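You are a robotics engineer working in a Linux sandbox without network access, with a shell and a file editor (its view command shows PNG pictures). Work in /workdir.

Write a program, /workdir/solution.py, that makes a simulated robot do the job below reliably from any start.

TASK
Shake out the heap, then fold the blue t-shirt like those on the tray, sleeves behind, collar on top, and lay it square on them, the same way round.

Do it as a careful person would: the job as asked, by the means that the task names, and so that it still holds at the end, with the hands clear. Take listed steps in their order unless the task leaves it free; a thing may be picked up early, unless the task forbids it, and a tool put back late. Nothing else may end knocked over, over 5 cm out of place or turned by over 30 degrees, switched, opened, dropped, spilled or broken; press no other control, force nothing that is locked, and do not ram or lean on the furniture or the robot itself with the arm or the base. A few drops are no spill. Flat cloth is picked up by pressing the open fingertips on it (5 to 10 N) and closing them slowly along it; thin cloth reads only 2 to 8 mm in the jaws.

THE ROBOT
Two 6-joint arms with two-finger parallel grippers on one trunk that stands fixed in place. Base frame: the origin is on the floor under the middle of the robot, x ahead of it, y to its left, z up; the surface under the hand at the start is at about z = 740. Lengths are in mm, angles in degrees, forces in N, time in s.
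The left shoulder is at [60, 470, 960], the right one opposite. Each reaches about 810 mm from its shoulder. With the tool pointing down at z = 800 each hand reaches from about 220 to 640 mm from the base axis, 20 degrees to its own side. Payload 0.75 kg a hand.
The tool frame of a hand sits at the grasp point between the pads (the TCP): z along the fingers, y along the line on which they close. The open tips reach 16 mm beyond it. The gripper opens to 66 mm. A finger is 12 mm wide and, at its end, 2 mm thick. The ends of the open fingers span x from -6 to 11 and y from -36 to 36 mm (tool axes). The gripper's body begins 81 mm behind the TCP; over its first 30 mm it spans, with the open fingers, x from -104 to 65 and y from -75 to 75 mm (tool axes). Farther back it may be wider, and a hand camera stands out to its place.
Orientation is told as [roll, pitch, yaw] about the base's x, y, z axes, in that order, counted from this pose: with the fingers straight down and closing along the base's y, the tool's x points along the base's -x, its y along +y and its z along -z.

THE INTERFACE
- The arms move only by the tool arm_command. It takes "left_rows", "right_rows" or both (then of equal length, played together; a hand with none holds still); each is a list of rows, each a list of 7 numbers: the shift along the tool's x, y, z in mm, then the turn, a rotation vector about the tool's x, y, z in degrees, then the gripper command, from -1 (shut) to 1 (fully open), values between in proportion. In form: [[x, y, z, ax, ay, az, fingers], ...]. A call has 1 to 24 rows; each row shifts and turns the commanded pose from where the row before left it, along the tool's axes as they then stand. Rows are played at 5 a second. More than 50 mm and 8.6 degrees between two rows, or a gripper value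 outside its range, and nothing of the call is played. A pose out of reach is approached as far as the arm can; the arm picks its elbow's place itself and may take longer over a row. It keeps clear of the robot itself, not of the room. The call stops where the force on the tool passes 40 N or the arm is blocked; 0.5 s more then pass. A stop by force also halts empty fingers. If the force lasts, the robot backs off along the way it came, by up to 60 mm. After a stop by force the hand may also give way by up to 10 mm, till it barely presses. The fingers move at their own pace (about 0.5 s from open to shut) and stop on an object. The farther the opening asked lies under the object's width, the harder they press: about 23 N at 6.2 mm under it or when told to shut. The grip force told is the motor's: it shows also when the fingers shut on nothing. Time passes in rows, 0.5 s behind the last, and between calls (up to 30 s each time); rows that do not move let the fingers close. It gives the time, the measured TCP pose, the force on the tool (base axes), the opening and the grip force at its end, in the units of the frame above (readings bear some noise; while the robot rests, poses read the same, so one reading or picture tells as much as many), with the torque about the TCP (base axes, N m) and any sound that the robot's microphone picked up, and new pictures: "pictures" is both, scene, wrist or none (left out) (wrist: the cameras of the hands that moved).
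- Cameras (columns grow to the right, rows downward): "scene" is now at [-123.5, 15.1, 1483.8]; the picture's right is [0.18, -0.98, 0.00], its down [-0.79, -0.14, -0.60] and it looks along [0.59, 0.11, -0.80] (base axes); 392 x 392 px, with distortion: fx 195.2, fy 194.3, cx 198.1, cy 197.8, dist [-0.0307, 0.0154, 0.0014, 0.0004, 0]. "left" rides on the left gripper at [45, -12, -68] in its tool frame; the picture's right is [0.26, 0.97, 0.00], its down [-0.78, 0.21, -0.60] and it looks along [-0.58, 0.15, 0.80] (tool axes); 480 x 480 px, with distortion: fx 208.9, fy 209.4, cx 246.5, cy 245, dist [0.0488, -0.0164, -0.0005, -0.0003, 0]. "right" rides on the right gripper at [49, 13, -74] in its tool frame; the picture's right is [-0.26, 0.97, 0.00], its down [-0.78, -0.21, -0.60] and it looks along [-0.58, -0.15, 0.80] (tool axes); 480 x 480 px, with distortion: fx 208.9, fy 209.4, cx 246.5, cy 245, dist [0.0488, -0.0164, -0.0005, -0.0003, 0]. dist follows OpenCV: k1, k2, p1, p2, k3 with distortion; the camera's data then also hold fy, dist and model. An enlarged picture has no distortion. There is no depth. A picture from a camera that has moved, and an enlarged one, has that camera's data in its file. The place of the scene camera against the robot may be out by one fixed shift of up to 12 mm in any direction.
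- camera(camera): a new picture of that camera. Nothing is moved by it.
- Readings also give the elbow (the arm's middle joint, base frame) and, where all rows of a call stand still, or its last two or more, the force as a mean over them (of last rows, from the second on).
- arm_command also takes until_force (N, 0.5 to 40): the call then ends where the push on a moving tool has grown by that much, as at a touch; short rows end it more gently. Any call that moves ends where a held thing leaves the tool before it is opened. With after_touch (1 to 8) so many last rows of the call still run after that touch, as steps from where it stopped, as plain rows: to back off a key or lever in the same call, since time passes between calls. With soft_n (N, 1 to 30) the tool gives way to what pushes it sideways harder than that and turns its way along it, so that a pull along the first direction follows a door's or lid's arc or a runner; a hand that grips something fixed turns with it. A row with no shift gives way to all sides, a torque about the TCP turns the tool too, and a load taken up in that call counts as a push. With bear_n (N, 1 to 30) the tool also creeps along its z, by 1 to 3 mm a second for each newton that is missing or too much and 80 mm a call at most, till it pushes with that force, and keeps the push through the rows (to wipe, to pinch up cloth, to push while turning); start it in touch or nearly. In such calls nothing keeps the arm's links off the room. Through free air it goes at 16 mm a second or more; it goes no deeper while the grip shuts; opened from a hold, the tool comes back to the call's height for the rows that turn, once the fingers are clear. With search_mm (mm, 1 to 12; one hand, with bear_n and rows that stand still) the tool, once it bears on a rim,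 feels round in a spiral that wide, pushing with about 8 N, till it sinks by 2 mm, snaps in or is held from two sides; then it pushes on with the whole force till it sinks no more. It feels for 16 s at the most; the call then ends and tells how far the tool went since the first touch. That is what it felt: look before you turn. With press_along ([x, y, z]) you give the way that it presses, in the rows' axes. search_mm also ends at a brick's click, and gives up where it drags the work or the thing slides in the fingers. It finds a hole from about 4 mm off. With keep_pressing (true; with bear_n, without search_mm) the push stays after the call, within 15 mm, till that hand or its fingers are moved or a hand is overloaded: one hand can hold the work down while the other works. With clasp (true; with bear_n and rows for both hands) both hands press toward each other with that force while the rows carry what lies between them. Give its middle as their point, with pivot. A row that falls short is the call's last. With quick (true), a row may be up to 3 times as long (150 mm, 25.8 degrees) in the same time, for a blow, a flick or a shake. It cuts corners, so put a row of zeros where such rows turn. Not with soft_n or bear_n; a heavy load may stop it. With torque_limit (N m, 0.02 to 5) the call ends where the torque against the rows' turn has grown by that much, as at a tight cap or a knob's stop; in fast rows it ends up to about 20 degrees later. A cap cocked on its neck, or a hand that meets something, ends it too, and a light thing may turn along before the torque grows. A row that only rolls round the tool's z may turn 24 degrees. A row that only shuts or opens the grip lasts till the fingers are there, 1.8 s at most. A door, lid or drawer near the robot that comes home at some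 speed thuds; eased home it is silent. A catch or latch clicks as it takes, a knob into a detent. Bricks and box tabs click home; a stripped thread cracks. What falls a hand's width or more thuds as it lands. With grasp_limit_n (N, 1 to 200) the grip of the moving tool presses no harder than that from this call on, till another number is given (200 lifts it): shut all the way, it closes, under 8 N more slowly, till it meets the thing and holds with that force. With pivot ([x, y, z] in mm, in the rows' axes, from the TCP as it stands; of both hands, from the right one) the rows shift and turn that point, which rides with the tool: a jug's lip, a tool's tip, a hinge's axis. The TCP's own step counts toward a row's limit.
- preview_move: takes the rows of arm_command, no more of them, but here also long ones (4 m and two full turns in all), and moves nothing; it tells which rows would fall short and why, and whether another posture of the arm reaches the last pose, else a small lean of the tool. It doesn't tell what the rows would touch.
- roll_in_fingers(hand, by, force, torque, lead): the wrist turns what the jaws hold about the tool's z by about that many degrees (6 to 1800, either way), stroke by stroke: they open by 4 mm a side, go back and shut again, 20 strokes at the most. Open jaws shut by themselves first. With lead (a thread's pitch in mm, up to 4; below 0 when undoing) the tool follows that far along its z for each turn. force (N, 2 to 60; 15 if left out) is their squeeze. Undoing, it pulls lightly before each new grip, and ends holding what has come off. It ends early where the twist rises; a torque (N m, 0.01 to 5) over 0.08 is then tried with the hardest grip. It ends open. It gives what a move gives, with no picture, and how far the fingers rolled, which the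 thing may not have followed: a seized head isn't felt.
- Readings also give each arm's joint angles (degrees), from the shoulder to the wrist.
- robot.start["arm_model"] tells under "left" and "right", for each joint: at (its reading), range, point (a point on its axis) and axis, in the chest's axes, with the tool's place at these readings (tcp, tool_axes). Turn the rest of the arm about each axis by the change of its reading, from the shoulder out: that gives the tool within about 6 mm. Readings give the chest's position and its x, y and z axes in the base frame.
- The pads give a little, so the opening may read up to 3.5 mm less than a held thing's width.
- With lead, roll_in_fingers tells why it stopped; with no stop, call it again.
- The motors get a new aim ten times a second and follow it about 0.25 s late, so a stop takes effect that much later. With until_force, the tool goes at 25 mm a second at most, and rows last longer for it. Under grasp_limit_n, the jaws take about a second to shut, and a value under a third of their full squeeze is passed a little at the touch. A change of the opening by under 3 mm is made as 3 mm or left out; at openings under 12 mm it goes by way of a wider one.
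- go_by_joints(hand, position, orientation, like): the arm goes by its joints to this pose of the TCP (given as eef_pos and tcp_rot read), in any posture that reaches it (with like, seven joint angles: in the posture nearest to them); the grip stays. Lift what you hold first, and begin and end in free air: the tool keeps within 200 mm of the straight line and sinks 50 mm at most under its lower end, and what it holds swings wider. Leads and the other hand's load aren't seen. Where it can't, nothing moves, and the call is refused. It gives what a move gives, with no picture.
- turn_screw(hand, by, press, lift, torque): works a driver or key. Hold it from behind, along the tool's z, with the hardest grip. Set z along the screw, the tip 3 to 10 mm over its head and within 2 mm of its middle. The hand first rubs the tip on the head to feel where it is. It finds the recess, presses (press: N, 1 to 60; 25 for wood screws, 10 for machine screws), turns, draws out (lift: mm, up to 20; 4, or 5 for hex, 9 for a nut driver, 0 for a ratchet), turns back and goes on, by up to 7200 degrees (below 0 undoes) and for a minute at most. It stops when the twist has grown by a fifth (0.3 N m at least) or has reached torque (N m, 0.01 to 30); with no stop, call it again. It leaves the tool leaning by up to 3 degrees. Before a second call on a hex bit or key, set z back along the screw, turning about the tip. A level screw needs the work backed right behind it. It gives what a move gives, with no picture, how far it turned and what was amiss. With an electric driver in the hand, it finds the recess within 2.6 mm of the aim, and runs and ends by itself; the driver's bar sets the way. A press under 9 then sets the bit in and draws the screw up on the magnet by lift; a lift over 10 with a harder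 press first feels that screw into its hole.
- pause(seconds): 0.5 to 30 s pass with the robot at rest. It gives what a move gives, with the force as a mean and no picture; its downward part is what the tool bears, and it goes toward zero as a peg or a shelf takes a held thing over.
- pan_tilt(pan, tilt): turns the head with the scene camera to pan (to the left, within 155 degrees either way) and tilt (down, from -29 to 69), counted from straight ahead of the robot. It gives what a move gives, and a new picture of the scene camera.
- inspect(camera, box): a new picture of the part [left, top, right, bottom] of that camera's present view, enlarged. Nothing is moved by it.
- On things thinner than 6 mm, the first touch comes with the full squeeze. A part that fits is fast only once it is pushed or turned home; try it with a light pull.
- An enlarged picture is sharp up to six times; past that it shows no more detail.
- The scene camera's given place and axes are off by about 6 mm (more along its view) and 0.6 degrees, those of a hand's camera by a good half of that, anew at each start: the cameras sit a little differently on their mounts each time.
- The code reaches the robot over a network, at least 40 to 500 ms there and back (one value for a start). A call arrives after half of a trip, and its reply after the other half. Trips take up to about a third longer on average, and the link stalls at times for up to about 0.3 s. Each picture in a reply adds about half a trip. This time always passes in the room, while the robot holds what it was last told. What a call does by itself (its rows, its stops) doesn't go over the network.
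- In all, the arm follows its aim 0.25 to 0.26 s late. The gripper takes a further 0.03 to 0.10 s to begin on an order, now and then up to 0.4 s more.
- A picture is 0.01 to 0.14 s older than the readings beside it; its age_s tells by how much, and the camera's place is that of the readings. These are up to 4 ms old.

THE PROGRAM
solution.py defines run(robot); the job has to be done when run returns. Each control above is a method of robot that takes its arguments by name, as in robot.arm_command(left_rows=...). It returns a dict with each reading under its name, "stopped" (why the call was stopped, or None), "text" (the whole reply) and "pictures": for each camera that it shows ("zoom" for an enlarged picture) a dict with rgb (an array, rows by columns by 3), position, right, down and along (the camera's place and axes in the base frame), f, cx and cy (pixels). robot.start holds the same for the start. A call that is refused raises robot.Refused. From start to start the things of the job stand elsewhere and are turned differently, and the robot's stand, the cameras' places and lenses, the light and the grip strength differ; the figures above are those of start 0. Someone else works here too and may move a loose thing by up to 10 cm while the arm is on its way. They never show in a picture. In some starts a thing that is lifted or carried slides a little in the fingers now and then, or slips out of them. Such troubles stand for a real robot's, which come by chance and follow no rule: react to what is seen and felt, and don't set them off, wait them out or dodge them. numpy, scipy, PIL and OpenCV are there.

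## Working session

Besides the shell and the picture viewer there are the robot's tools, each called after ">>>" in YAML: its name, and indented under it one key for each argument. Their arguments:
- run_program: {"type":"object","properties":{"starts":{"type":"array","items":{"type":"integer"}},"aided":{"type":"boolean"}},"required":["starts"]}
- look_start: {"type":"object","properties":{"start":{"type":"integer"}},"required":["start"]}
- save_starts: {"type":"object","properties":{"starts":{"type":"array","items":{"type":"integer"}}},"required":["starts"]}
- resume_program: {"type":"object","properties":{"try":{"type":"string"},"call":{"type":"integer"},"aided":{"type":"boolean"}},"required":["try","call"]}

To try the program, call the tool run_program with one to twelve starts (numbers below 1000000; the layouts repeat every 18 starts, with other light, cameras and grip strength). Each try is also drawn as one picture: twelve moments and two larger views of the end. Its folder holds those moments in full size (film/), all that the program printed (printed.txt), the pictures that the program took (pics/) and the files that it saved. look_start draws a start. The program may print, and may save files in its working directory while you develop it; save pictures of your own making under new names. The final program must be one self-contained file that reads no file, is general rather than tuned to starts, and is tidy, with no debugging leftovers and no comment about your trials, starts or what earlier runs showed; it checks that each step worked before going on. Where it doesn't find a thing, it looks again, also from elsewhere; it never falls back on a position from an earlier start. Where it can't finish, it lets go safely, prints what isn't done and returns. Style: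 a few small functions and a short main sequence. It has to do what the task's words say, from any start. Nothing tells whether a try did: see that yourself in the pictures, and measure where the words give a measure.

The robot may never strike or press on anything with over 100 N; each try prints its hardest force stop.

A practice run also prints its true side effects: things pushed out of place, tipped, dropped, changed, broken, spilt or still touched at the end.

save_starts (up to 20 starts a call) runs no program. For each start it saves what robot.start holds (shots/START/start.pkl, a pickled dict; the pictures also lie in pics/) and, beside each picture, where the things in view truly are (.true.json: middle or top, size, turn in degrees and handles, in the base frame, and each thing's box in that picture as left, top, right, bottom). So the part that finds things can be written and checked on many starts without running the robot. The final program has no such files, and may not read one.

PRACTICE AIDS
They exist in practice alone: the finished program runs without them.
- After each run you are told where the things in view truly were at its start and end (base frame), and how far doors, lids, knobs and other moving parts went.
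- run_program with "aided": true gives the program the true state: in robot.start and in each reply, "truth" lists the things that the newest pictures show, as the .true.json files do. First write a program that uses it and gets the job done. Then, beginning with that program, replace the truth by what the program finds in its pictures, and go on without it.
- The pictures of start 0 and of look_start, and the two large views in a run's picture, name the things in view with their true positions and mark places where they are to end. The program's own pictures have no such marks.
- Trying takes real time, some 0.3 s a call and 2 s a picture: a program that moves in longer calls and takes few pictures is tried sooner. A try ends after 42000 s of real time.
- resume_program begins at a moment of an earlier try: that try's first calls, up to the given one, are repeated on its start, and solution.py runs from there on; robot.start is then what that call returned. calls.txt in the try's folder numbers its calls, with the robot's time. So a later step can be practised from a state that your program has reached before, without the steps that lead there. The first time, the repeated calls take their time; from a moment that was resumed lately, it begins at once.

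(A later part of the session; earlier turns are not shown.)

```bash
cd /workdir && wc -l dev/*.py && cat dev/base.py
```

```text
    28 dev/ana_cal.py
   512 dev/base.py
   411 dev/base_013.py
    19 dev/c1.py
    49 dev/dbg.py
    27 dev/e1.py
     6 dev/e10.py
    16 dev/e11.py
    39 dev/e2.py
    75 dev/e3.py
    79 dev/e4.py
    92 dev/e5.py
    23 dev/e6.py
    66 dev/e7.py
     8 dev/e8.py
    32 dev/e9.py
    60 dev/fake.py
    23 dev/fin.py
    13 dev/grid.py
    11 dev/heapv.py
   132 dev/lib.py
    16 dev/ov.py
    15 dev/rims.py
    12 dev/sheet.py
   240 dev/steps.py
    13 dev/t_arr.py
    21 dev/t_heap.py
    24 dev/t_hem.py
    17 dev/t_pile.py
    10 dev/t_state.py
    13 dev/t_sun.py
    32 dev/t_tray.py
    26 dev/topg.py
    13 dev/tops.py
    14 dev/trays.py
    14 dev/vis.py
  2201 total
"""Shake out the blue t-shirt, fold it like those on the tray and lay it on them."""
import itertools

import cv2
import numpy as np
from scipy import ndimage, optimize
from scipy.spatial.transform import Rotation

HANDS = ("left", "right")
SIDE = {"left": 1, "right": -1}
TABLE = 740.0
FINGERTIP = 16.0                    # from the TCP to the ends of the fingers
WRIST = 216.0                       # from the wrist joint to the ends of the fingers
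UPPER_ARM, FOREARM = 306.0, 300.0
DECK_X, DECK_Z = 182.0, 860.0       # front edge and top of the plate that the arms stand on
FINGERS_DOWN = np.diag([-1.0, 1.0, -1.0])
# Balls that enclose a gripper: x, y, z from the fingertips in tool axes, and radius.
GRIPPER = np.array([[0, 48, -112, 32], [0, -48, -112, 32], [0, 0, -115, 40], [-100, 0, -130, 40],
                    [47, 0, -87, 22], [0, 0, -170, 40], [0, 0, -220, 45], [0, 0, -45, 35]], float)
MAP_CORNER, MAP_CELL, MAP_SHAPE = np.array([150.0, -760.0]), 2.0, (420, 680)
MAP = np.moveaxis(np.indices(MAP_SHAPE), 0, -1) * MAP_CELL + MAP_CORNER


class Setback(Exception):
    """A step did not work out."""


def vec(*values):
    return np.array(values, float)


def unit(v):
    return v / (np.linalg.norm(v, axis=-1, keepdims=True) + 1e-9)


def heading(v):
    return np.degrees(np.arctan2(v[1], v[0]))


def toward(angle):
    return vec(np.cos(np.radians(angle)), np.sin(np.radians(angle)))


def wrap(angle, period=360):
    return (angle + period / 2) % period - period / 2


def above(xy, height):
    return vec(xy[0], xy[1], TABLE + height)


# ---------------------------------------------------------------- arm geometry

def shoulder(hand):
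    return vec(60, 470 * SIDE[hand], 960)


def bearing(hand, point):
    return heading(point[:2] - shoulder(hand)[:2])


def tool(yaw, lean=0.0):
    """Fingers down and closing across yaw, their tips swung toward yaw by lean."""
    return Rotation.from_euler("ZY", [yaw, -lean], degrees=True).as_matrix() @ FINGERS_DOWN


def strain(hand, tip, fingers):
    """How far beyond its comfortable range the arm would be (below 0: within it), and the wrist's bend."""
    wrist = tip - WRIST * fingers - shoulder(hand)
    span = np.linalg.norm(wrist, axis=-1)
    rise = np.arcsin(wrist[..., 2] / span)
    spread = np.arccos(np.minimum(span / (UPPER_ARM + FOREARM), 1))
    out, up, forearm = np.sum(unit(wrist[..., :2]) * fingers[..., :2], -1), fingers[..., 2], rise - spread
    bend = np.degrees(np.arctan2(out * np.sin(forearm) - up * np.cos(forearm), out * np.cos(forearm) + up * np.sin(forearm)))
    return np.max([span - 582, 3 * (13 - np.degrees(rise + spread)), bend - 116, 2 * (20 - bend)], 0), bend


def eased(hand, tip, axes):
    """The tool's axes, with the fingers swung away from the shoulder as far as it takes to reach tip."""
    hinge = vec(*toward(bearing(hand, tip) - 90), 0)
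    options = Rotation.from_rotvec(np.outer(np.arange(0, 90, 0.5), hinge), degrees=True).as_matrix() @ axes
    return options[np.argmin(np.maximum(strain(hand, tip, options[:, :, 2])[0], 0))]


def balls(tip, axes):
    return tip + GRIPPER[:, :3] @ axes.T


def stances(hand, tip, closing=None, best_lean=5):
    """Ways (cost, yaw, lean) to set both fingertips down at tip, best closing along that heading."""
    out, straight = [], bearing(hand, tip)
    for swing, lean in itertools.product(range(-140, 141, 10), range(-35, 66, 5)):
        axes = tool(straight + swing, lean)
        excess, bend = strain(hand, tip, axes[:, 2])
        if excess > 0 or (swing and bend < 25) or abs(swing) + abs(lean) > 160:
            continue
        centres = balls(tip, axes)
        off_deck = np.hypot(np.maximum(centres[:, 0] - DECK_X, 0), np.maximum(centres[:, 2] - DECK_Z - 60, 0))
        if np.all(off_deck > GRIPPER[:, 3] + 4):
            askew = 0 if closing is None else wrap(straight + swing + 90 - closing, 180)
            out.append((askew ** 2 + 0.3 * (lean - best_lean) ** 2 + 0.02 * swing ** 2, straight + swing, lean))
    return sorted(out)


def choose_stances(spots):
    """A (yaw, lean) for each hand at its (tip, closing), such that the grippers keep apart."""
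    options = {hand: stances(hand, *spot) for hand, spot in spots.items()}
    if not all(options.values()):
        raise Setback("the cloth lies out of reach")
    if len(options) == 1:
        return {hand: ways[0][1:] for hand, ways in options.items()}
    a, b = (np.array([balls(spots[hand][0], tool(*way[1:])) for way in options[hand]]) for hand in HANDS)
    gaps = np.linalg.norm(a[:, None, :, None] - b[None, :, None], axis=-1) - GRIPPER[:, 3, None] - GRIPPER[:, 3]
    cost = np.add.outer(*([way[0] for way in options[hand]] for hand in HANDS))
    cost[gaps.min((2, 3)) < 22] = np.inf
    if np.isinf(cost.min()):
        raise Setback("the hands would be in each other's way")
    return {hand: options[hand][i][1:] for hand, i in zip(HANDS, np.unravel_index(cost.argmin(), cost.shape))}


# ---------------------------------------------------------------- the robot

class Rig:
    """Moves the fingertips to places as the scene camera sees them."""

    def __init__(self, robot):
        self.robot, self.reply = robot, robot.start
        self.bias = {hand: np.zeros(3) for hand in HANDS}
        self.aim = {hand: self.measured(hand) for hand in HANDS}
        self.jaws = {hand: 66.0 if self.opening(hand) > 30 else 0.0 for hand in HANDS}
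        self.stance = {}
        self.last_held = np.zeros((2, 2))
        self.camera_shift = np.zeros(3)
        self.head = self.wood = None

    def measured(self, hand):
        axes = Rotation.from_euler("xyz", self.reply[hand + "_tcp_rot"], degrees=True).as_matrix() @ FINGERS_DOWN
        return self.reply[hand + "_eef_pos"] + FINGERTIP * axes[:, 2] + self.bias[hand], axes

    def opening(self, hand):
        return self.reply[hand + "_opening"]

    def tip(self, hand):
        return self.aim[hand][0]

    def play(self, paths, **options):
        """Send one row for each (tip, axes, jaws) in the hands' paths."""
        for first in range(0, len(next(iter(paths.values()))), 24):
            rows = {}
            for hand, path in paths.items():
                rows[hand + "_rows"] = []
                for tip, axes, jaws in path[first:first + 24]:
                    last_tip, last = self.aim[hand]
                    shift = last.T @ (tip - last_tip - FINGERTIP * (axes[:, 2] - last[:, 2]))
                    turn = Rotation.from_matrix(last.T @ axes).as_rotvec(degrees=True)
                    rows[hand + "_rows"].append([*shift.tolist(), *turn.tolist(), float(jaws) / 33 - 1])
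                    self.aim[hand], self.jaws[hand] = (tip, axes), jaws
            self.reply = self.robot.arm_command(**rows, **options)
            missed = max(np.linalg.norm(self.measured(hand)[0] - self.tip(hand)) for hand in paths)
            failed = self.reply["stopped"] or ("out of reach" in self.reply["text"] and missed > 35 and "out of reach")
            if failed or "bear_n" in options:
                self.aim.update({hand: self.measured(hand) for hand in paths})
            if failed:
                raise Setback(f"a move was cut short ({failed})")

    def line(self, hand, start, goal, rows):
        turn = Rotation.from_matrix(start[1].T @ eased(hand, *goal[:2])).as_rotvec()
        path = []
        for share in np.arange(1, rows + 1) / rows:
            tip = start[0] + share * (goal[0] - start[0])
            axes = eased(hand, tip, start[1] @ Rotation.from_rotvec(share * turn).as_matrix())
            path.append((tip, axes, goal[2] if len(goal) > 2 else start[2]))
        return path

    def move(self, *waypoints, speed=220, rest=0, **options):
        """Go through waypoints, each a dict of hand: (tip, axes) or (tip, axes, jaws), at speed mm/s."""
        paths = {hand: [(*self.aim[hand], self.jaws[hand])] for hand in waypoints[0]}
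        most = 3 if options.get("quick") else 1
        for waypoint in waypoints:
            way = max(np.linalg.norm(goal[0] - paths[hand][-1][0]) for hand, goal in waypoint.items())
            for rows in range(max(1, int(np.ceil(way * 5 / speed))), 80):
                legs = {hand: self.line(hand, paths[hand][-1], goal, rows) for hand, goal in waypoint.items()}
                if all(row_size(a, b) < most for hand, leg in legs.items() for a, b in zip(paths[hand][-1:] + leg, leg)):
                    break
            for hand, leg in legs.items():
                paths[hand] += leg
        self.play({hand: path[1:] + path[-1:] * rest for hand, path in paths.items()}, **options)

    def set_jaws(self, hands, widths, **options):
        self.play({hand: [(*self.aim[hand], width) for width in widths] for hand in hands}, **options)

    def zoom(self, centre, radius):
        """An enlarged scene picture of what lies within radius of centre."""
        half = self.head["f"] * radius / ((centre - self.head["position"]) @ self.head["along"])
        middle = np.clip(project(self.head, centre + self.camera_shift), half, len(self.head["rgb"]) - 1 - half)
        box = [int(round(v)) for v in (*(middle - half), *(middle + half))]
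        picture = dict(self.robot.inspect(camera="scene", box=box)["pictures"]["zoom"])
        picture["position"] = picture["position"] - self.camera_shift
        return picture


def row_size(a, b):
    """The step from pose a to pose b, as a share of what one row may hold."""
    shift = np.linalg.norm(b[0] - a[0] - FINGERTIP * (b[1][:, 2] - a[1][:, 2]))
    turn = np.degrees(np.arccos(np.clip((np.trace(a[1].T @ b[1]) - 1) / 2, -1, 1)))
    return max(shift / 49.5, turn / 8.5)


# ---------------------------------------------------------------- pictures

def project(picture, points):
    rays = points - picture["position"]
    flat = np.stack([rays @ picture["right"], rays @ picture["down"]], -1) / (rays @ picture["along"])[..., None]
    return vec(picture["cx"], picture["cy"]) + picture["f"] * flat


def unproject(picture, pixels, level, axis=2):
    """Where the pixels' rays meet the plane on which that coordinate equals level."""
    flat = (pixels - vec(picture["cx"], picture["cy"])) / picture["f"]
    rays = picture["along"] + flat[..., :1] * picture["right"] + flat[..., 1:] * picture["down"]
    return picture["position"] + rays * (level - picture["position"][axis]) / rays[..., axis, None]


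def tones(picture, wood):
    """Log red, green and blue of each pixel against the table's, which takes out the light's colour."""
    return np.moveaxis(np.log((cv2.GaussianBlur(picture["rgb"].astype(np.float32), (0, 0), 0.8) + 4) / (wood + 4)), 2, 0)


def blue_cloth(picture, wood):
    red, _, blue = tones(picture, wood)
    sure = ndimage.binary_opening((blue - red > 0.8) & (blue > -0.9), iterations=1)
    return ndimage.binary_dilation(sure, iterations=2) & (blue - red > 0.58)


def largest(mask):
    labels, count = ndimage.label(mask)
    if not count:
        return mask
    return ndimage.binary_fill_holes(labels == 1 + np.argmax(np.bincount(labels.ravel())[1:]))


def hull(mask):
    outline = cv2.convexHull(np.argwhere(mask)[:, ::-1].astype(np.int32))
    return cv2.fillConvexPoly(np.zeros(mask.shape, np.uint8), outline, 1) > 0


def from_above(picture, mask, height):
    """A mask of the picture, laid out on the table's map at that height."""
    pixels = project(picture, np.dstack([MAP, np.full(MAP_SHAPE, TABLE + height)])).astype(np.float32)
    return cv2.remap(mask.astype(np.float32), pixels[..., 0], pixels[..., 1], cv2.INTER_LINEAR) > 0.5


class Frame:
    """Flat coordinates: s along a heading from an origin, t to the left of it."""

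    def __init__(self, x, y, angle):
        self.origin, self.angle, self.pose = vec(x, y), angle, vec(x, y, angle)
        self.axes = np.array([toward(angle), toward(angle + 90)])

    def at(self, s, t):
        return self.origin + vec(s, t) @ self.axes

    def place(self, points):
        return self.origin + points @ self.axes

    def local(self, points):
        return (points - self.origin) @ self.axes.T


class Patch:
    """A region of the table's map."""

    def __init__(self, mask):
        self.cells = np.argwhere(mask) * MAP_CELL + MAP_CORNER
        self.area = len(self.cells) * MAP_CELL ** 2
        self.centre = self.cells.mean(0)
        rim = max(cv2.findContours(mask.astype(np.uint8), cv2.RETR_EXTERNAL, cv2.CHAIN_APPROX_NONE)[0], key=len)
        self.rim = rim[:, 0, ::-1] * MAP_CELL + MAP_CORNER
        inner, outer = (cv2.distanceTransform(m.astype(np.uint8), cv2.DIST_L2, 5) for m in (mask, ~mask))
        self.depths = (inner - outer) * MAP_CELL

    def depth(self, points):
        """How far inside the region the points lie; below 0 outside."""
        return ndimage.map_coordinates(self.depths, ((np.atleast_2d(points) - MAP_CORNER) / MAP_CELL).T, order=1, mode="nearest")

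    def inside(self, point, radius):
        """The middle of what lies within radius of a point of the rim."""
        return self.cells[np.linalg.norm(self.cells - point, axis=1) < radius].mean(0)

    def corners(self):
        """The rim's outward corners, each with the share of its surroundings that the region covers."""
        before, after = unit(np.roll(self.rim, 9, 0) - self.rim), unit(np.roll(self.rim, -9, 0) - self.rim)
        sharp = np.degrees(np.arccos(np.clip(-np.sum(before * after, 1), -1, 1)))
        sharp[self.depth(self.rim + 8 * unit(before + after)) < 0] = 0
        sharp = ndimage.gaussian_filter1d(sharp, 1, mode="wrap")
        peaks = (sharp == ndimage.maximum_filter1d(sharp, 21, mode="wrap")) & (sharp > 25)
        return [(point, np.sum(np.linalg.norm(self.cells - point, axis=1) < 35) * MAP_CELL ** 2 / (np.pi * 35 ** 2))
                for point in self.rim[peaks]]


def edge_points(*corners):
    """Points every 10 mm along a line through corners (s, t), and their mirror images."""
    legs = [np.linspace(a, b, int(np.linalg.norm(np.subtract(a, b)) / 10) + 1) for a, b in zip(corners, corners[1:])]
    return np.vstack(legs + [leg * (1, -1) for leg in legs])


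def match(patch, frame, points, slack=10):
    """The share of the frame's points that lie on the patch's rim."""
    return float(np.mean(np.exp(-(patch.depth(frame.place(points)) / slack) ** 2)))


def best_frame(score, poses):
    """The frame with the highest score(frame, slack), sought from each of the poses."""
    def refine(pose, slack):
        start = np.vstack([pose, pose + np.diag([slack, slack, slack / 4])])
        return optimize.minimize(lambda p: -score(Frame(*p), slack), pose, method="Nelder-Mead",
                                 options={"initial_simplex": start, "xatol": 0.5, "fatol": 0.005}).x

    return max((Frame(*refine(refine(pose, 30), 12)) for pose in poses), key=lambda frame: score(frame, 12))


# ---------------------------------------------------------------- finding the shirt and the tray

HALF_WIDTH = 162.0
HEM = edge_points((0, 5), (0, HALF_WIDTH - 15))
SIDES = edge_points((15, HALF_WIDTH), (170, HALF_WIDTH))
BODY = edge_points((30, 130), (160, 130), (160, 0), (30, 0), (30, 130))
HALF_FOLD = np.vstack([HEM, edge_points((8, HALF_WIDTH), (20, HALF_WIDTH))])
TRAY_RIM = edge_points((-138, 5), (-138, 116), (138, 116), (138, 5))
PILE_EDGE = np.vstack([edge_points((-115, 5), (-115, 85)), edge_points((-100, 96), (80, 96)), edge_points((100, 85), (114, 55))])
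PILE_LENGTH, PILE_WIDTH, PILE_HEIGHT = 229.0, 189.0, 47.0


def sun_within(picture, wood, region, height):
    """The middle of the sun that is printed on a shirt's front, if it shows in that region of the map."""
    red, _, blue = tones(picture, wood)
    sun = largest(ndimage.binary_opening(region & from_above(picture, (blue - red < -0.35) & (red > -0.2), height), iterations=2))
    return Patch(sun).centre if sun.sum() * MAP_CELL ** 2 > 500 else None


def look(rig, height=5, centre=(480, 40), radius=380):
    """The blue shirt's patch on the table's map, with the place of its sun."""
    picture = rig.zoom(above(centre, height), radius)
    mask = largest(from_above(picture, blue_cloth(picture, rig.wood), height))
    if mask.sum() * MAP_CELL ** 2 < 8000:
        raise Setback("the blue t-shirt is not in view")
    shirt = Patch(mask)
    shirt.sun = sun_within(picture, rig.wood, mask, height)
    return shirt


def find_hem(shirt):
    """The frame at the middle of the hem, s toward the collar, that best explains the outline."""
    def score(frame, slack):
        overhang = np.mean(np.minimum(shirt.depth(frame.place(BODY)), 0))
        return match(shirt, frame, HEM, slack) + match(shirt, frame, SIDES, slack) + overhang / 10

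    outline = cv2.approxPolyDP(cv2.convexHull(shirt.rim.astype(np.float32)), 12, True)[:, 0].astype(float)
    poses = []
    for a, b in zip(outline, np.roll(outline, 1, 0)):
        angle = heading(b - a) + 90
        poses.append(vec(*(a + b) / 2, wrap(angle + 180 * (toward(angle) @ (shirt.centre - a) < 0))))
    return best_frame(score, poses)


def find_half_fold(shirt):
    """The frame at the middle of the fold across the shirt, s toward the collar."""
    start = Frame(*shirt.sun, HALF_PLACE.angle)
    fold = best_frame(lambda frame, slack: match(shirt, frame, HEM, slack), [vec(*start.at(-85, 0), start.angle)])
    right, left = sides_at(shirt, fold, 14)
    return Frame(*fold.at(0, np.median([(right + left) / 2, *(fold.local(shirt.sun)[1] + vec(-3, 3))])), fold.angle)


def sides_at(shirt, frame, s):
    cells = frame.local(shirt.cells)
    across = cells[np.abs(cells[:, 0] - s) < 6, 1]
    return (across.min(), across.max()) if len(across) else (0.0, 0.0)


def collar_at(shirt, frame):
    cells = frame.local(shirt.cells)
    return cells[np.abs(cells[:, 1]) < 80, 0].max(initial=0)


def find_tray(rig, expected=None):
    """The frame at the tray's middle, s toward the collars of the shirts on it."""
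    centre, radius = ((450, -400), 360) if expected is None else (expected.origin, 290)
    picture = rig.zoom(above(centre, 0), radius)
    red, green, blue = tones(picture, rig.wood)
    brown = from_above(picture, (red - green > 0.17) & (green < -0.75) & (green - blue < 0.45), 6)
    brown = largest(ndimage.binary_closing(brown & (MAP[..., 0] < 850), iterations=2))
    if brown.sum() * MAP_CELL ** 2 < 4000:
        raise Setback("the tray is not in view")
    region = hull(brown)
    patch = Patch(region)
    tray = best_frame(lambda frame, slack: match(patch, frame, TRAY_RIM, slack), [vec(*patch.centre, a) for a in range(-90, 90, 30)])
    if expected is not None:
        return Frame(*tray.origin, expected.angle + wrap(tray.angle - expected.angle, 180))
    sun = sun_within(picture, rig.wood, region, PILE_HEIGHT)
    if sun is None:
        raise Setback("the shirts on the tray are not in view")
    return Frame(*tray.origin, wrap(tray.angle + 180 * (tray.local(sun)[0] > 0)))


def find_pile(rig, tray):
    """The frame at the middle of the top shirt on the tray."""
    picture = rig.zoom(above(tray.origin, 0), 240)
    red, _, blue = tones(picture, rig.wood)
    pale = from_above(picture, (blue - red > 0.2) & (blue > -0.7), PILE_HEIGHT - 6) & np.all(np.abs(tray.local(MAP)) < (160, 135), -1)
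    pale = largest(ndimage.binary_opening(pale, iterations=2))
    if pale.sum() * MAP_CELL ** 2 < 0.6 * PILE_LENGTH * PILE_WIDTH:
        raise Setback("the shirts on the tray are not in view")
    patch = Patch(pale)
    return best_frame(lambda frame, slack: match(patch, frame, PILE_EDGE, slack), [tray.pose])


# ---------------------------------------------------------------- basic moves

def park(rig, hands=HANDS):
    rig.move({hand: (vec(320, 480 * SIDE[hand], 1050), tool(0), 66) for hand in hands}, speed=400, quick=True)


def sight(rig, hand):
    """How far from their reading the camera sees the shut fingertips."""
    tip, axes = rig.measured(hand)
    picture = rig.zoom(tip, 90)
    red, green, blue = tones(picture, rig.wood)
    dark = largest((np.maximum(green, blue) < -0.55) & (red < green + 0.05))
    seen = unproject(picture, np.argwhere(dark)[:, ::-1], tip[2]) - tip
    seen = seen[np.linalg.norm(seen, axis=1) < 45]
    if not len(seen):
        raise Setback("the fingertips are not in view")
    along = seen @ unit(unproject(picture, project(picture, tip + 10 * axes[:, 2]), tip[2]) - tip)
    return seen[along > along.max() - 2].mean(0)


def calibrate(rig):
    """Aim the head, learn the table's colour, and see where the camera puts each hand's fingertips."""
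    rig.head = rig.robot.pan_tilt(pan=-8, tilt=50)["pictures"]["scene"]
    spots = np.array([above(xy, 0) for xy in itertools.product(range(300, 700, 20), range(-250, 350, 20))])
    columns, rows = np.round(project(rig.head, spots)).astype(int).T
    rig.wood = np.median(rig.head["rgb"][rows, columns], 0)
    rig.move({hand: (vec(470, 135 * SIDE[hand], 925), tool(12 * SIDE[hand]), 0) for hand in HANDS}, rest=2)
    offsets = {hand: sight(rig, hand) for hand in HANDS}
    rig.camera_shift = np.mean(list(offsets.values()), 0)
    for hand in HANDS:
        rig.bias[hand] = offsets[hand] - rig.camera_shift
        rig.aim[hand] = (rig.tip(hand) + rig.bias[hand], rig.aim[hand][1])
    park(rig)


def pinch(rig, spots, jaws=40, level=0):
    """Press the open fingertips on the cloth at each hand's (place, closing heading) and shut them."""
    chosen = choose_stances({hand: (above(xy, level), *wishes) for hand, (xy, *wishes) in spots.items()})
    rig.stance.update(chosen)

    def poses(height):
        return {hand: (above(spots[hand][0], level + height), tool(*way), jaws) for hand, way in chosen.items()}

    rig.move(poses(130), speed=400, quick=True)
    rig.move(poses(40), poses(8), speed=160)
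    rig.set_jaws(spots, [jaws] * 3, bear_n=6)
    rig.set_jaws(spots, [jaws * 0.65, 14, 0], bear_n=6)
    if any(rig.opening(hand) < 1.8 for hand in spots):
        let_go(rig, list(spots), jaws)
        raise Setback("a pinch caught too little cloth")


def let_go(rig, hands=HANDS, jaws=30):
    rig.stance = {hand: way for hand, way in rig.stance.items() if hand not in hands}
    rig.set_jaws(hands, [jaws])
    rig.move({hand: (rig.tip(hand) - 45 * rig.aim[hand][1][:, 2], rig.aim[hand][1]) for hand in hands},
             {hand: (rig.tip(hand) - 60 * rig.aim[hand][1][:, 2] + vec(0, 0, 70), rig.aim[hand][1]) for hand in hands})
    park(rig, hands)


class Hold:
    """Cloth held in both hands."""

    def __init__(self, rig):
        line = (rig.tip("left") - rig.tip("right"))[:2]
        self.rig, self.gap = rig, np.linalg.norm(line)
        self.start = Frame(*(rig.tip("left") + rig.tip("right"))[:2] / 2, wrap(heading(line) - 90))
        self.stance = {hand: (yaw - self.start.angle, lean) for hand, (yaw, lean) in rig.stance.items()}
        self.trim = {hand: np.zeros(3) for hand in HANDS}

    def at(self, frame, s, height, roll=0):
        """Poses to the left and right of the frame's s axis, the fingertips swung along it by roll."""
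        swing = Rotation.from_rotvec(vec(*frame.axes[1], 0) * -roll, degrees=True).as_matrix()
        return {hand: (above(frame.at(s, SIDE[hand] * self.gap / 2), height) + self.trim[hand],
                       swing @ tool(yaw + frame.angle, lean)) for hand, (yaw, lean) in self.stance.items()}

    def go(self, frame, *points, **options):
        self.rig.move(*[self.at(frame, *point) for point in points], **options)
        if min(self.rig.opening(hand) for hand in HANDS) < 0.6:
            raise Setback("the cloth slipped out of the fingers")

    def learn_sag(self):
        """From now on aim beyond each place by as much as the soft arms fall short at present."""
        self.trim = {hand: np.clip(self.rig.tip(hand) - self.rig.measured(hand)[0], -25, 25) for hand in HANDS}

    def shake(self, frame, s, height):
        self.go(frame, *[(s + 35, height - 45), (s - 35, height + 25)] * 3, (s, height), speed=700, quick=True, rest=2)

    def stretch(self, frame, s, height, most):
        while self.gap < most:
            self.gap += 30
            self.go(frame, (s, height))
            reached = np.linalg.norm(self.rig.measured("left")[0] - self.rig.measured("right")[0])
            if self.gap - reached > 16:
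                self.gap = reached - 15
                return
```

```bash
cd /workdir && cat dev/steps.py && cat dev/e11.py && cat dev/dbg.py && cat dev/go.sh
```

```text
# ---------------------------------------------------------------- the tray

COLLAR_END, LEFT_SIDE = vec(133, 0), vec(0, 111)    # where the tray's rim is taken


def rim_pose(tray, spot, height, outward=0.0):
    """The right hand astride the tray's rim, leaning away from the pile."""
    out = tray.angle + heading(spot)
    tilt = Rotation.from_rotvec(22 * vec(*toward(out + 90), 0), degrees=True).as_matrix()
    tip = above(tray.place(spot) + (outward + 0.4 * max(height - 12, 0)) * toward(out), height)
    return tip, tilt @ tool(tray.angle + 90 - heading(spot))


def rim_in_reach(tray, spot):
    tip, axes = rim_pose(tray, spot, 5)
    return eased("right", tip, axes)[:, 2] @ axes[:, 2] > np.cos(np.radians(10))


def close_to(a, b, distance, angle):
    return np.linalg.norm(a.origin - b.origin) < distance and abs(wrap(a.angle - b.angle)) < angle


class Tray:
    """The tray with the pile, which the right hand slides to where both hands reach it, and back."""

    def __init__(self, rig):
        self.rig = rig
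        self.frame = self.home = find_tray(rig)
        self.away = False

    def locate(self):
        self.frame = find_tray(self.rig, self.frame)
        if not self.away:
            self.home = self.frame
        return self.frame

    def take_rim(self, spot):
        """Pinch the rim. Gives the offset from the seen rim to the fingertips, or None if that failed."""
        rig, tray = self.rig, self.frame
        rig.move({"right": (*rim_pose(tray, spot, 140, -20), 0)}, speed=400, quick=True)
        rig.move({"right": rim_pose(tray, spot, 70, 15 if spot is COLLAR_END else 60)}, rest=2)
        offset = -sight(rig, "right")
        if not close_to(self.locate(), tray, 20, 8):
            park(rig, ["right"])
            return None
        (high, axes), (low, _) = rim_pose(tray, spot, 60, 6), rim_pose(tray, spot, 10, 6)
        rig.move({"right": (high + offset, axes, 26)}, {"right": (low + offset, axes)}, speed=80)
        rig.set_jaws(["right"], [26] * 5, bear_n=5)
        rig.set_jaws(["right"], [0])
        if 2.5 < rig.opening("right") < 10:
            return rig.tip("right") + vec(0, 0, 1) - rim_pose(tray, spot, 0)[0]
        self.release()
        return None

    def release(self):
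        let_go(self.rig, ["right"], 16)

    def slide(self, goal, spot, distance=20, angle=12):
        """Bring the tray within distance and angle of goal."""
        for _ in range(4):
            if close_to(self.locate(), goal, distance, angle):
                return
            start, offset = self.frame, self.take_rim(spot)
            if offset is None:
                continue
            self.away, way = True, np.linspace(start.pose, goal.pose, 9)[1:]
            for _ in range(3):
                poses = [rim_pose(Frame(*pose), spot, 0) for pose in way]
                self.rig.move(*[{"right": (tip + offset, axes)} for tip, axes in poses], speed=90)
                self.frame = goal
                if close_to(self.locate(), goal, distance / 2, angle / 2):
                    break
                way = [way[-1] + np.clip(goal.pose - self.frame.pose, (-40, -40, -15), (40, 40, 15))]
            self.release()
        if not close_to(self.locate(), goal, 1.5 * distance, 1.5 * angle):
            raise Setback("the tray could not be slid into place")

    def near_home(self):
        """The place nearest to the tray's own where the hand has room at the collar end."""
        places = (Frame(*self.home.pose + (-back, back / 3, 0)) for back in range(0, 400, 10))
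        return next(place for place in places if rim_in_reach(place, COLLAR_END))

    def fetch(self):
        if not rim_in_reach(self.locate(), COLLAR_END):
            self.slide(Frame(*self.near_home().pose - (30, 0, 0)), LEFT_SIDE, 25, 20)
        self.slide(TRAY_PLACE, COLLAR_END, 16, 5)

    def put_back(self):
        if self.away:
            self.slide(self.near_home(), COLLAR_END)
            self.slide(self.home, LEFT_SIDE, 24, 15)
            self.away = False


# ---------------------------------------------------------------- the steps

AHEAD = Frame(0, 15, 0)             # along which the shirt is shaken out and spread
HALF_PLACE = Frame(433, 222, -72)   # where the fold across the shirt is laid down
TRAY_PLACE = Frame(475, -200, -72)  # where both hands reach the pile


def far_corners(rig, shirt):
    """Two sharp corners far apart, other than the two that the hands let go of last."""
    def doubt(point, cover):
        turned_away = unit(point - shirt.inside(point, 35)) @ unit(point - rig.head["position"][:2])
        return 400 * max(cover, 0.32) + 90 * max(turned_away, 0) ** 2

    corners = [(shirt.inside(point, 28), doubt(point, cover)) for point, cover in shirt.corners()]
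    pairs = [(np.linalg.norm(a - b) + 0.6 * (a[1] - b[1]) - da - db, a, b)
             for (a, da), (b, db) in itertools.permutations(corners, 2) if a[1] > b[1]]
    for _, *points in sorted(pairs, key=lambda pair: -pair[0]):
        if np.linalg.norm(points - rig.last_held, axis=1).max() > 120 and \
                all(stances(hand, above(point, 0)) for hand, point in zip(HANDS, points)):
            return points
    raise Setback("no two corners of the t-shirt are in reach")


def lay_by_corners(rig, shirt):
    """Take the heap by two far corners, shake it out and lay it down toward the robot."""
    points = far_corners(rig, shirt)
    pinch(rig, {hand: (point, bearing(hand, point) + 90) for hand, point in zip(HANDS, points)}, jaws=50)
    hold = Hold(rig)
    hold.go(hold.start, (10, 120))
    hold.gap, hold.stance = np.clip(hold.gap, 340, 500), {"left": (-70, 0), "right": (70, 0)}
    hold.go(AHEAD, (520, 420))
    hold.stretch(AHEAD, 520, 420, 560)
    hold.shake(AHEAD, 520, 420)
    hold.go(AHEAD, (690, 400), speed=300, quick=True)
    hold.go(AHEAD, (690, 350), (350, 25), (300, 10), speed=200)
    rig.last_held = np.array([rig.tip(hand)[:2] for hand in HANDS])
    let_go(rig)


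def hem_corners(shirt, hem):
    """Where to pinch the hem's two corners, the one farther to the left first."""
    spots = []
    for side in (1, -1):
        corner = shirt.rim[np.argmin(np.linalg.norm(shirt.rim - hem.at(-15, side * (HALF_WIDTH + 15)), axis=1))]
        spots.append(corner + vec(15, -18 * side) @ hem.axes)
    return sorted(spots, key=lambda spot: -spot[1])


def lay_by_hem(rig, shirt, hem):
    """Take the shirt by its hem, shake it and spread it with the collar away from the robot."""
    pinch(rig, {hand: (spot, hem.angle + 90 - 25 * SIDE[hand]) for hand, spot in zip(HANDS, hem_corners(shirt, hem))})
    hold = Hold(rig)
    hold.gap, hold.stance = min(hold.gap, 285), {"left": (-25, 15), "right": (25, 15)}
    hold.go(AHEAD, (500, 200), (480, 520))
    hold.shake(AHEAD, 480, 520)
    hold.go(AHEAD, (725, 490), speed=300, quick=True, rest=2)
    hold.go(AHEAD, (735, 430), (715, 370), (660, 300), (360, 28), (279, 10), speed=200)
    let_go(rig)


def fold_in_half(rig, shirt, hem):
    """Lift the spread shirt by both sides and lay its upper half down on its lower half."""
    s = collar_at(shirt, hem) - PILE_LENGTH - 6
    right, left = sides_at(shirt, hem, s - 25)
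    pinch(rig, {"left": (hem.at(s, left - 18), hem.angle), "right": (hem.at(s, right + 18), hem.angle)})
    hold = Hold(rig)
    hold.gap += 8
    hold.go(hold.start, (30, 120))
    hold.go(Frame(510, 10, HALF_PLACE.angle / 2), (0, 310))
    hold.go(HALF_PLACE, (240, 300), (265, 270), speed=150, rest=2)
    hold.go(HALF_PLACE, (265, 225), (35, 25), (0, 10), speed=180)
    let_go(rig)


def lift_by_side(rig, shirt, fold):
    """Lift the halved shirt along the line of its right side fold."""
    top = collar_at(shirt, fold)
    pinch(rig, {"left": (fold.at(22, -98), fold.angle + 90, 40), "right": (fold.at(top - 50, -101), fold.angle + 90, -30)})
    hold = Hold(rig)
    hold.gap += 8
    hold.go(hold.start, (35, 130), (70, 400))
    return hold


def lay_on_pile(hold, pile):
    """Let the hanging left side down on the pile, then draw the front back over it and over the right side."""
    across = Frame(*pile.at(-19, -PILE_WIDTH / 2), pile.angle + 91)
    back = Frame(*across.origin, across.angle + 3)
    top = PILE_HEIGHT
    hold.go(across, (45, top + 375), speed=180, rest=3)
    hold.learn_sag()
    hold.go(across, (50, top + 330), (215, top + 165), speed=130)
    hold.learn_sag()
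    hold.go(back, (125, top + 135, 12), (80, top + 72, 24), (35, top + 24, 30), speed=110)
    hold.learn_sag()
    hold.go(back, (6, top + 14, 30), speed=60)


def fold_onto_pile(rig, tray):
    tray.fetch()
    tray.pile = find_pile(rig, tray.frame)
    shirt = look(rig, 8)
    hold = lift_by_side(rig, shirt, find_half_fold(shirt))
    lay_on_pile(hold, tray.pile)
    let_go(rig, jaws=20)


def put_down(rig):
    """Lay whatever cloth a hand still holds on the table, and clear the hands."""
    held = [hand for hand in rig.stance if rig.jaws[hand] < 1 and rig.opening(hand) > 0.6][:1]
    let_go(rig, [hand for hand in HANDS if hand not in held])
    for hand in held:
        axes = tool(-45 * SIDE[hand])
        rig.move({hand: (above(rig.tip(hand), max(rig.tip(hand)[2] - TABLE, 300)), axes)}, {hand: (above((530, 100), 500), axes)},
                 {hand: (above((540, 100), 300), axes)}, {hand: (above((330, 150), 25), axes)})
        let_go(rig, [hand])


def lies_halved(shirt):
    if shirt.sun is None:
        return False
    fold = find_half_fold(shirt)
    return match(shirt, fold, HEM) > 0.6 and abs(collar_at(shirt, fold) - PILE_LENGTH - 6) < 24 and close_to(fold, HALF_PLACE, 120, 25)


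def lies_spread(shirt, hem):
    return shirt.sun is not None and abs(hem.angle) < 25 and collar_at(shirt, hem) > 360 and shirt.area > 115000


def next_step(rig, tray):
    """Look how the shirt lies and do what comes next. True once it lies on the pile."""
    shirt = look(rig)
    if lies_halved(shirt):
        fold_onto_pile(rig, tray)
        return True
    tray.put_back()
    hem = find_hem(shirt)
    if min(match(shirt, hem, HEM, 13), match(shirt, hem, SIDES, 13)) < 0.55:
        lay_by_corners(rig, shirt)
    elif lies_spread(shirt, hem):
        fold_in_half(rig, shirt, hem)
    else:
        lay_by_hem(rig, shirt, hem)
    return False
_lay = lay_on_pile
def lay_on_pile(hold, pile):
    _lay(hold, pile); hold.rig.zoom(above(pile.origin, 55), 220)
def run(robot):
    t0 = time.time(); rig = Rig(Spy(robot)); trace()
    try:
        calibrate(rig); tray = Tray(rig); save(rig, tray)
        for _ in range(6):
            try:
                if next_step(rig, tray): break
            except Setback as e:
                log("SETBACK", e); put_down(rig)
        rig.zoom(above(tray.frame.origin, 55), 200)
        tray.put_back(); rig.zoom(above(tray.frame.origin, 55), 200)
    except Setback as e: log("GIVEUP", e)
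    log("real", time.time() - t0)

import pickle, time, sys
def log(*a):
    with open("log.txt", "a") as f: print(*a, file=f)
class Spy:
    def __init__(s, robot): globals()['SPY'] = s; s.r = robot; s.start = robot.start; s.Refused = robot.Refused; s.truth = {}; s.n = 0; s.z = 0; s.t = 0; s.keep(robot.start)
    def keep(s, r):
        for t in r.get("truth") or []: s.truth[t["name"]] = t
    def __getattr__(s, name):
        def call(**kw):
            r = getattr(s.r, name)(**kw); s.n += 1; s.keep(r); s.t = r.get("time_s", s.t)
            if name == "inspect":
                t = s.truth.get("blue t-shirt")
                who = sys._getframe(2).f_code.co_name; o = [(x["centre"], x["yaw"]) for x in (s.truth.get("linen tray"), s.truth.get("folded white t-shirt")) if x]
                log(f"#{s.n} t={s.t} zoom{s.z} {who}", *(["own", np.round(t["own_corners"]).astype(int).tolist(), "neck", t["neck"], "open", t["lies_open"], "top", t["top_z"], "| corners", np.round(t["corners"]).astype(int).tolist(), "| tray", o] if t else [])); s.z += 1
            if name == "arm_command":
                if r["stopped"] or "out of reach" in r["text"]: log(f"#{s.n} !!", r["stopped"], [l for l in r["text"].split("\n") if "out of reach" in l])
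                log(f"  .{s.n} t={s.t}", "bear" if "bear_n" in kw else "", *[f"{h[0]} {r[h+'_eef_pos']} {r[h+'_tcp_rot']} F{r[h+'_wrist_force']} J{[round(j) for j in r[h+'_joint angles'][4:]] if h+'_joint angles' in r else ''} o={r[h+'_opening']}" for h in HANDS if h + "_rows" in kw])
            return r
        return call
def save(rig, tray=None): log("STATE", repr(dict(home=tray and tray.home.pose.tolist(), shift=rig.camera_shift.tolist(), bias={h: rig.bias[h].tolist() for h in HANDS}, wood=rig.wood.tolist())))
def restore(robot, st):
    rig = Rig(robot); rig.head = robot.camera(camera="scene")["pictures"]["scene"]
    rig.camera_shift = vec(*st["shift"]); rig.wood = vec(*st["wood"]); rig.bias = {h: vec(*st["bias"][h]) for h in HANDS}
    rig.aim = {h: (vec(320, 480 * SIDE[h], 1050), tool(0)) for h in HANDS}
    return rig
LAYOUTS = [[459.0, 52.0], [443.0, -81.0], [443.0, -104.0], [464.0, 125.0], [392.0, 70.0], [372.0, 30.0], [496.0, 59.0], [368.0, 77.0], [412.0, 107.0], [386.0, -59.0], [455.0, 83.0], [424.0, -12.0], [325.0, -31.0], [383.0, 5.0], [406.0, 88.0], [492.0, 83.0], [446.0, 97.0], [518.0, 25.0]]
def layout(rig): return int(np.argmin(np.linalg.norm(np.array(LAYOUTS) - rig.robot.truth["blue t-shirt"]["centre"][:2], axis=1)))
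def brief(v):
    if isinstance(v, Frame): return "F" + str(np.round(v.pose).astype(int).tolist())
    if isinstance(v, Patch): return f"patch {v.area} sun {None if getattr(v, 'sun', None) is None else v.sun.round()}"
    if isinstance(v, dict): return str({k: np.round(x).tolist() for k, x in v.items()})
    if isinstance(v, np.ndarray): return str(v.round(1).tolist())
    return str(v) if isinstance(v, (bool, np.bool_, int, float, str, type(None), tuple, dict, list)) else "."
def trace():
    def wrap_(name, f, before):
        def g(*a, **k):
            if before: log("STEP", name, "after", SPY.n, *[brief(x) for x in a])
            r = f(*a, **k)
            if name == "find_hem": log("  hem", brief(r), [round(match(a[0], r, P), 2) for P in (HEM, SIDES)], round(collar_at(a[0], r)), brief(a[0]))
            elif name == "find_half_fold": log("  fold", brief(r), round(match(a[0], r, HEM), 2), round(collar_at(a[0], r)), np.round(sides_at(a[0], r, 14)), r.local(a[0].sun).round(), a[0].area)
            elif not before: log("  " + name, brief(r))
            return r
        return g
    G = globals()
    for n in ("lay_by_corners", "lay_by_hem", "fold_in_half", "fold_onto_pile", "lift_by_side", "lay_on_pile", "put_down", "turn_over", "take_off", "drag_out"):
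        if n in G: G[n] = wrap_(n, G[n], True)
    for n in ("find_hem", "find_half_fold", "find_tray", "sight", "choose_stances", "find_pile", "misfit"):
        if n in G: G[n] = wrap_(n, G[n], False)
#!/bin/bash
cd /workdir; cat dev/base.py dev/steps.py dev/dbg.py "$@" > solution.py; python3 -c "import solution"; date
```

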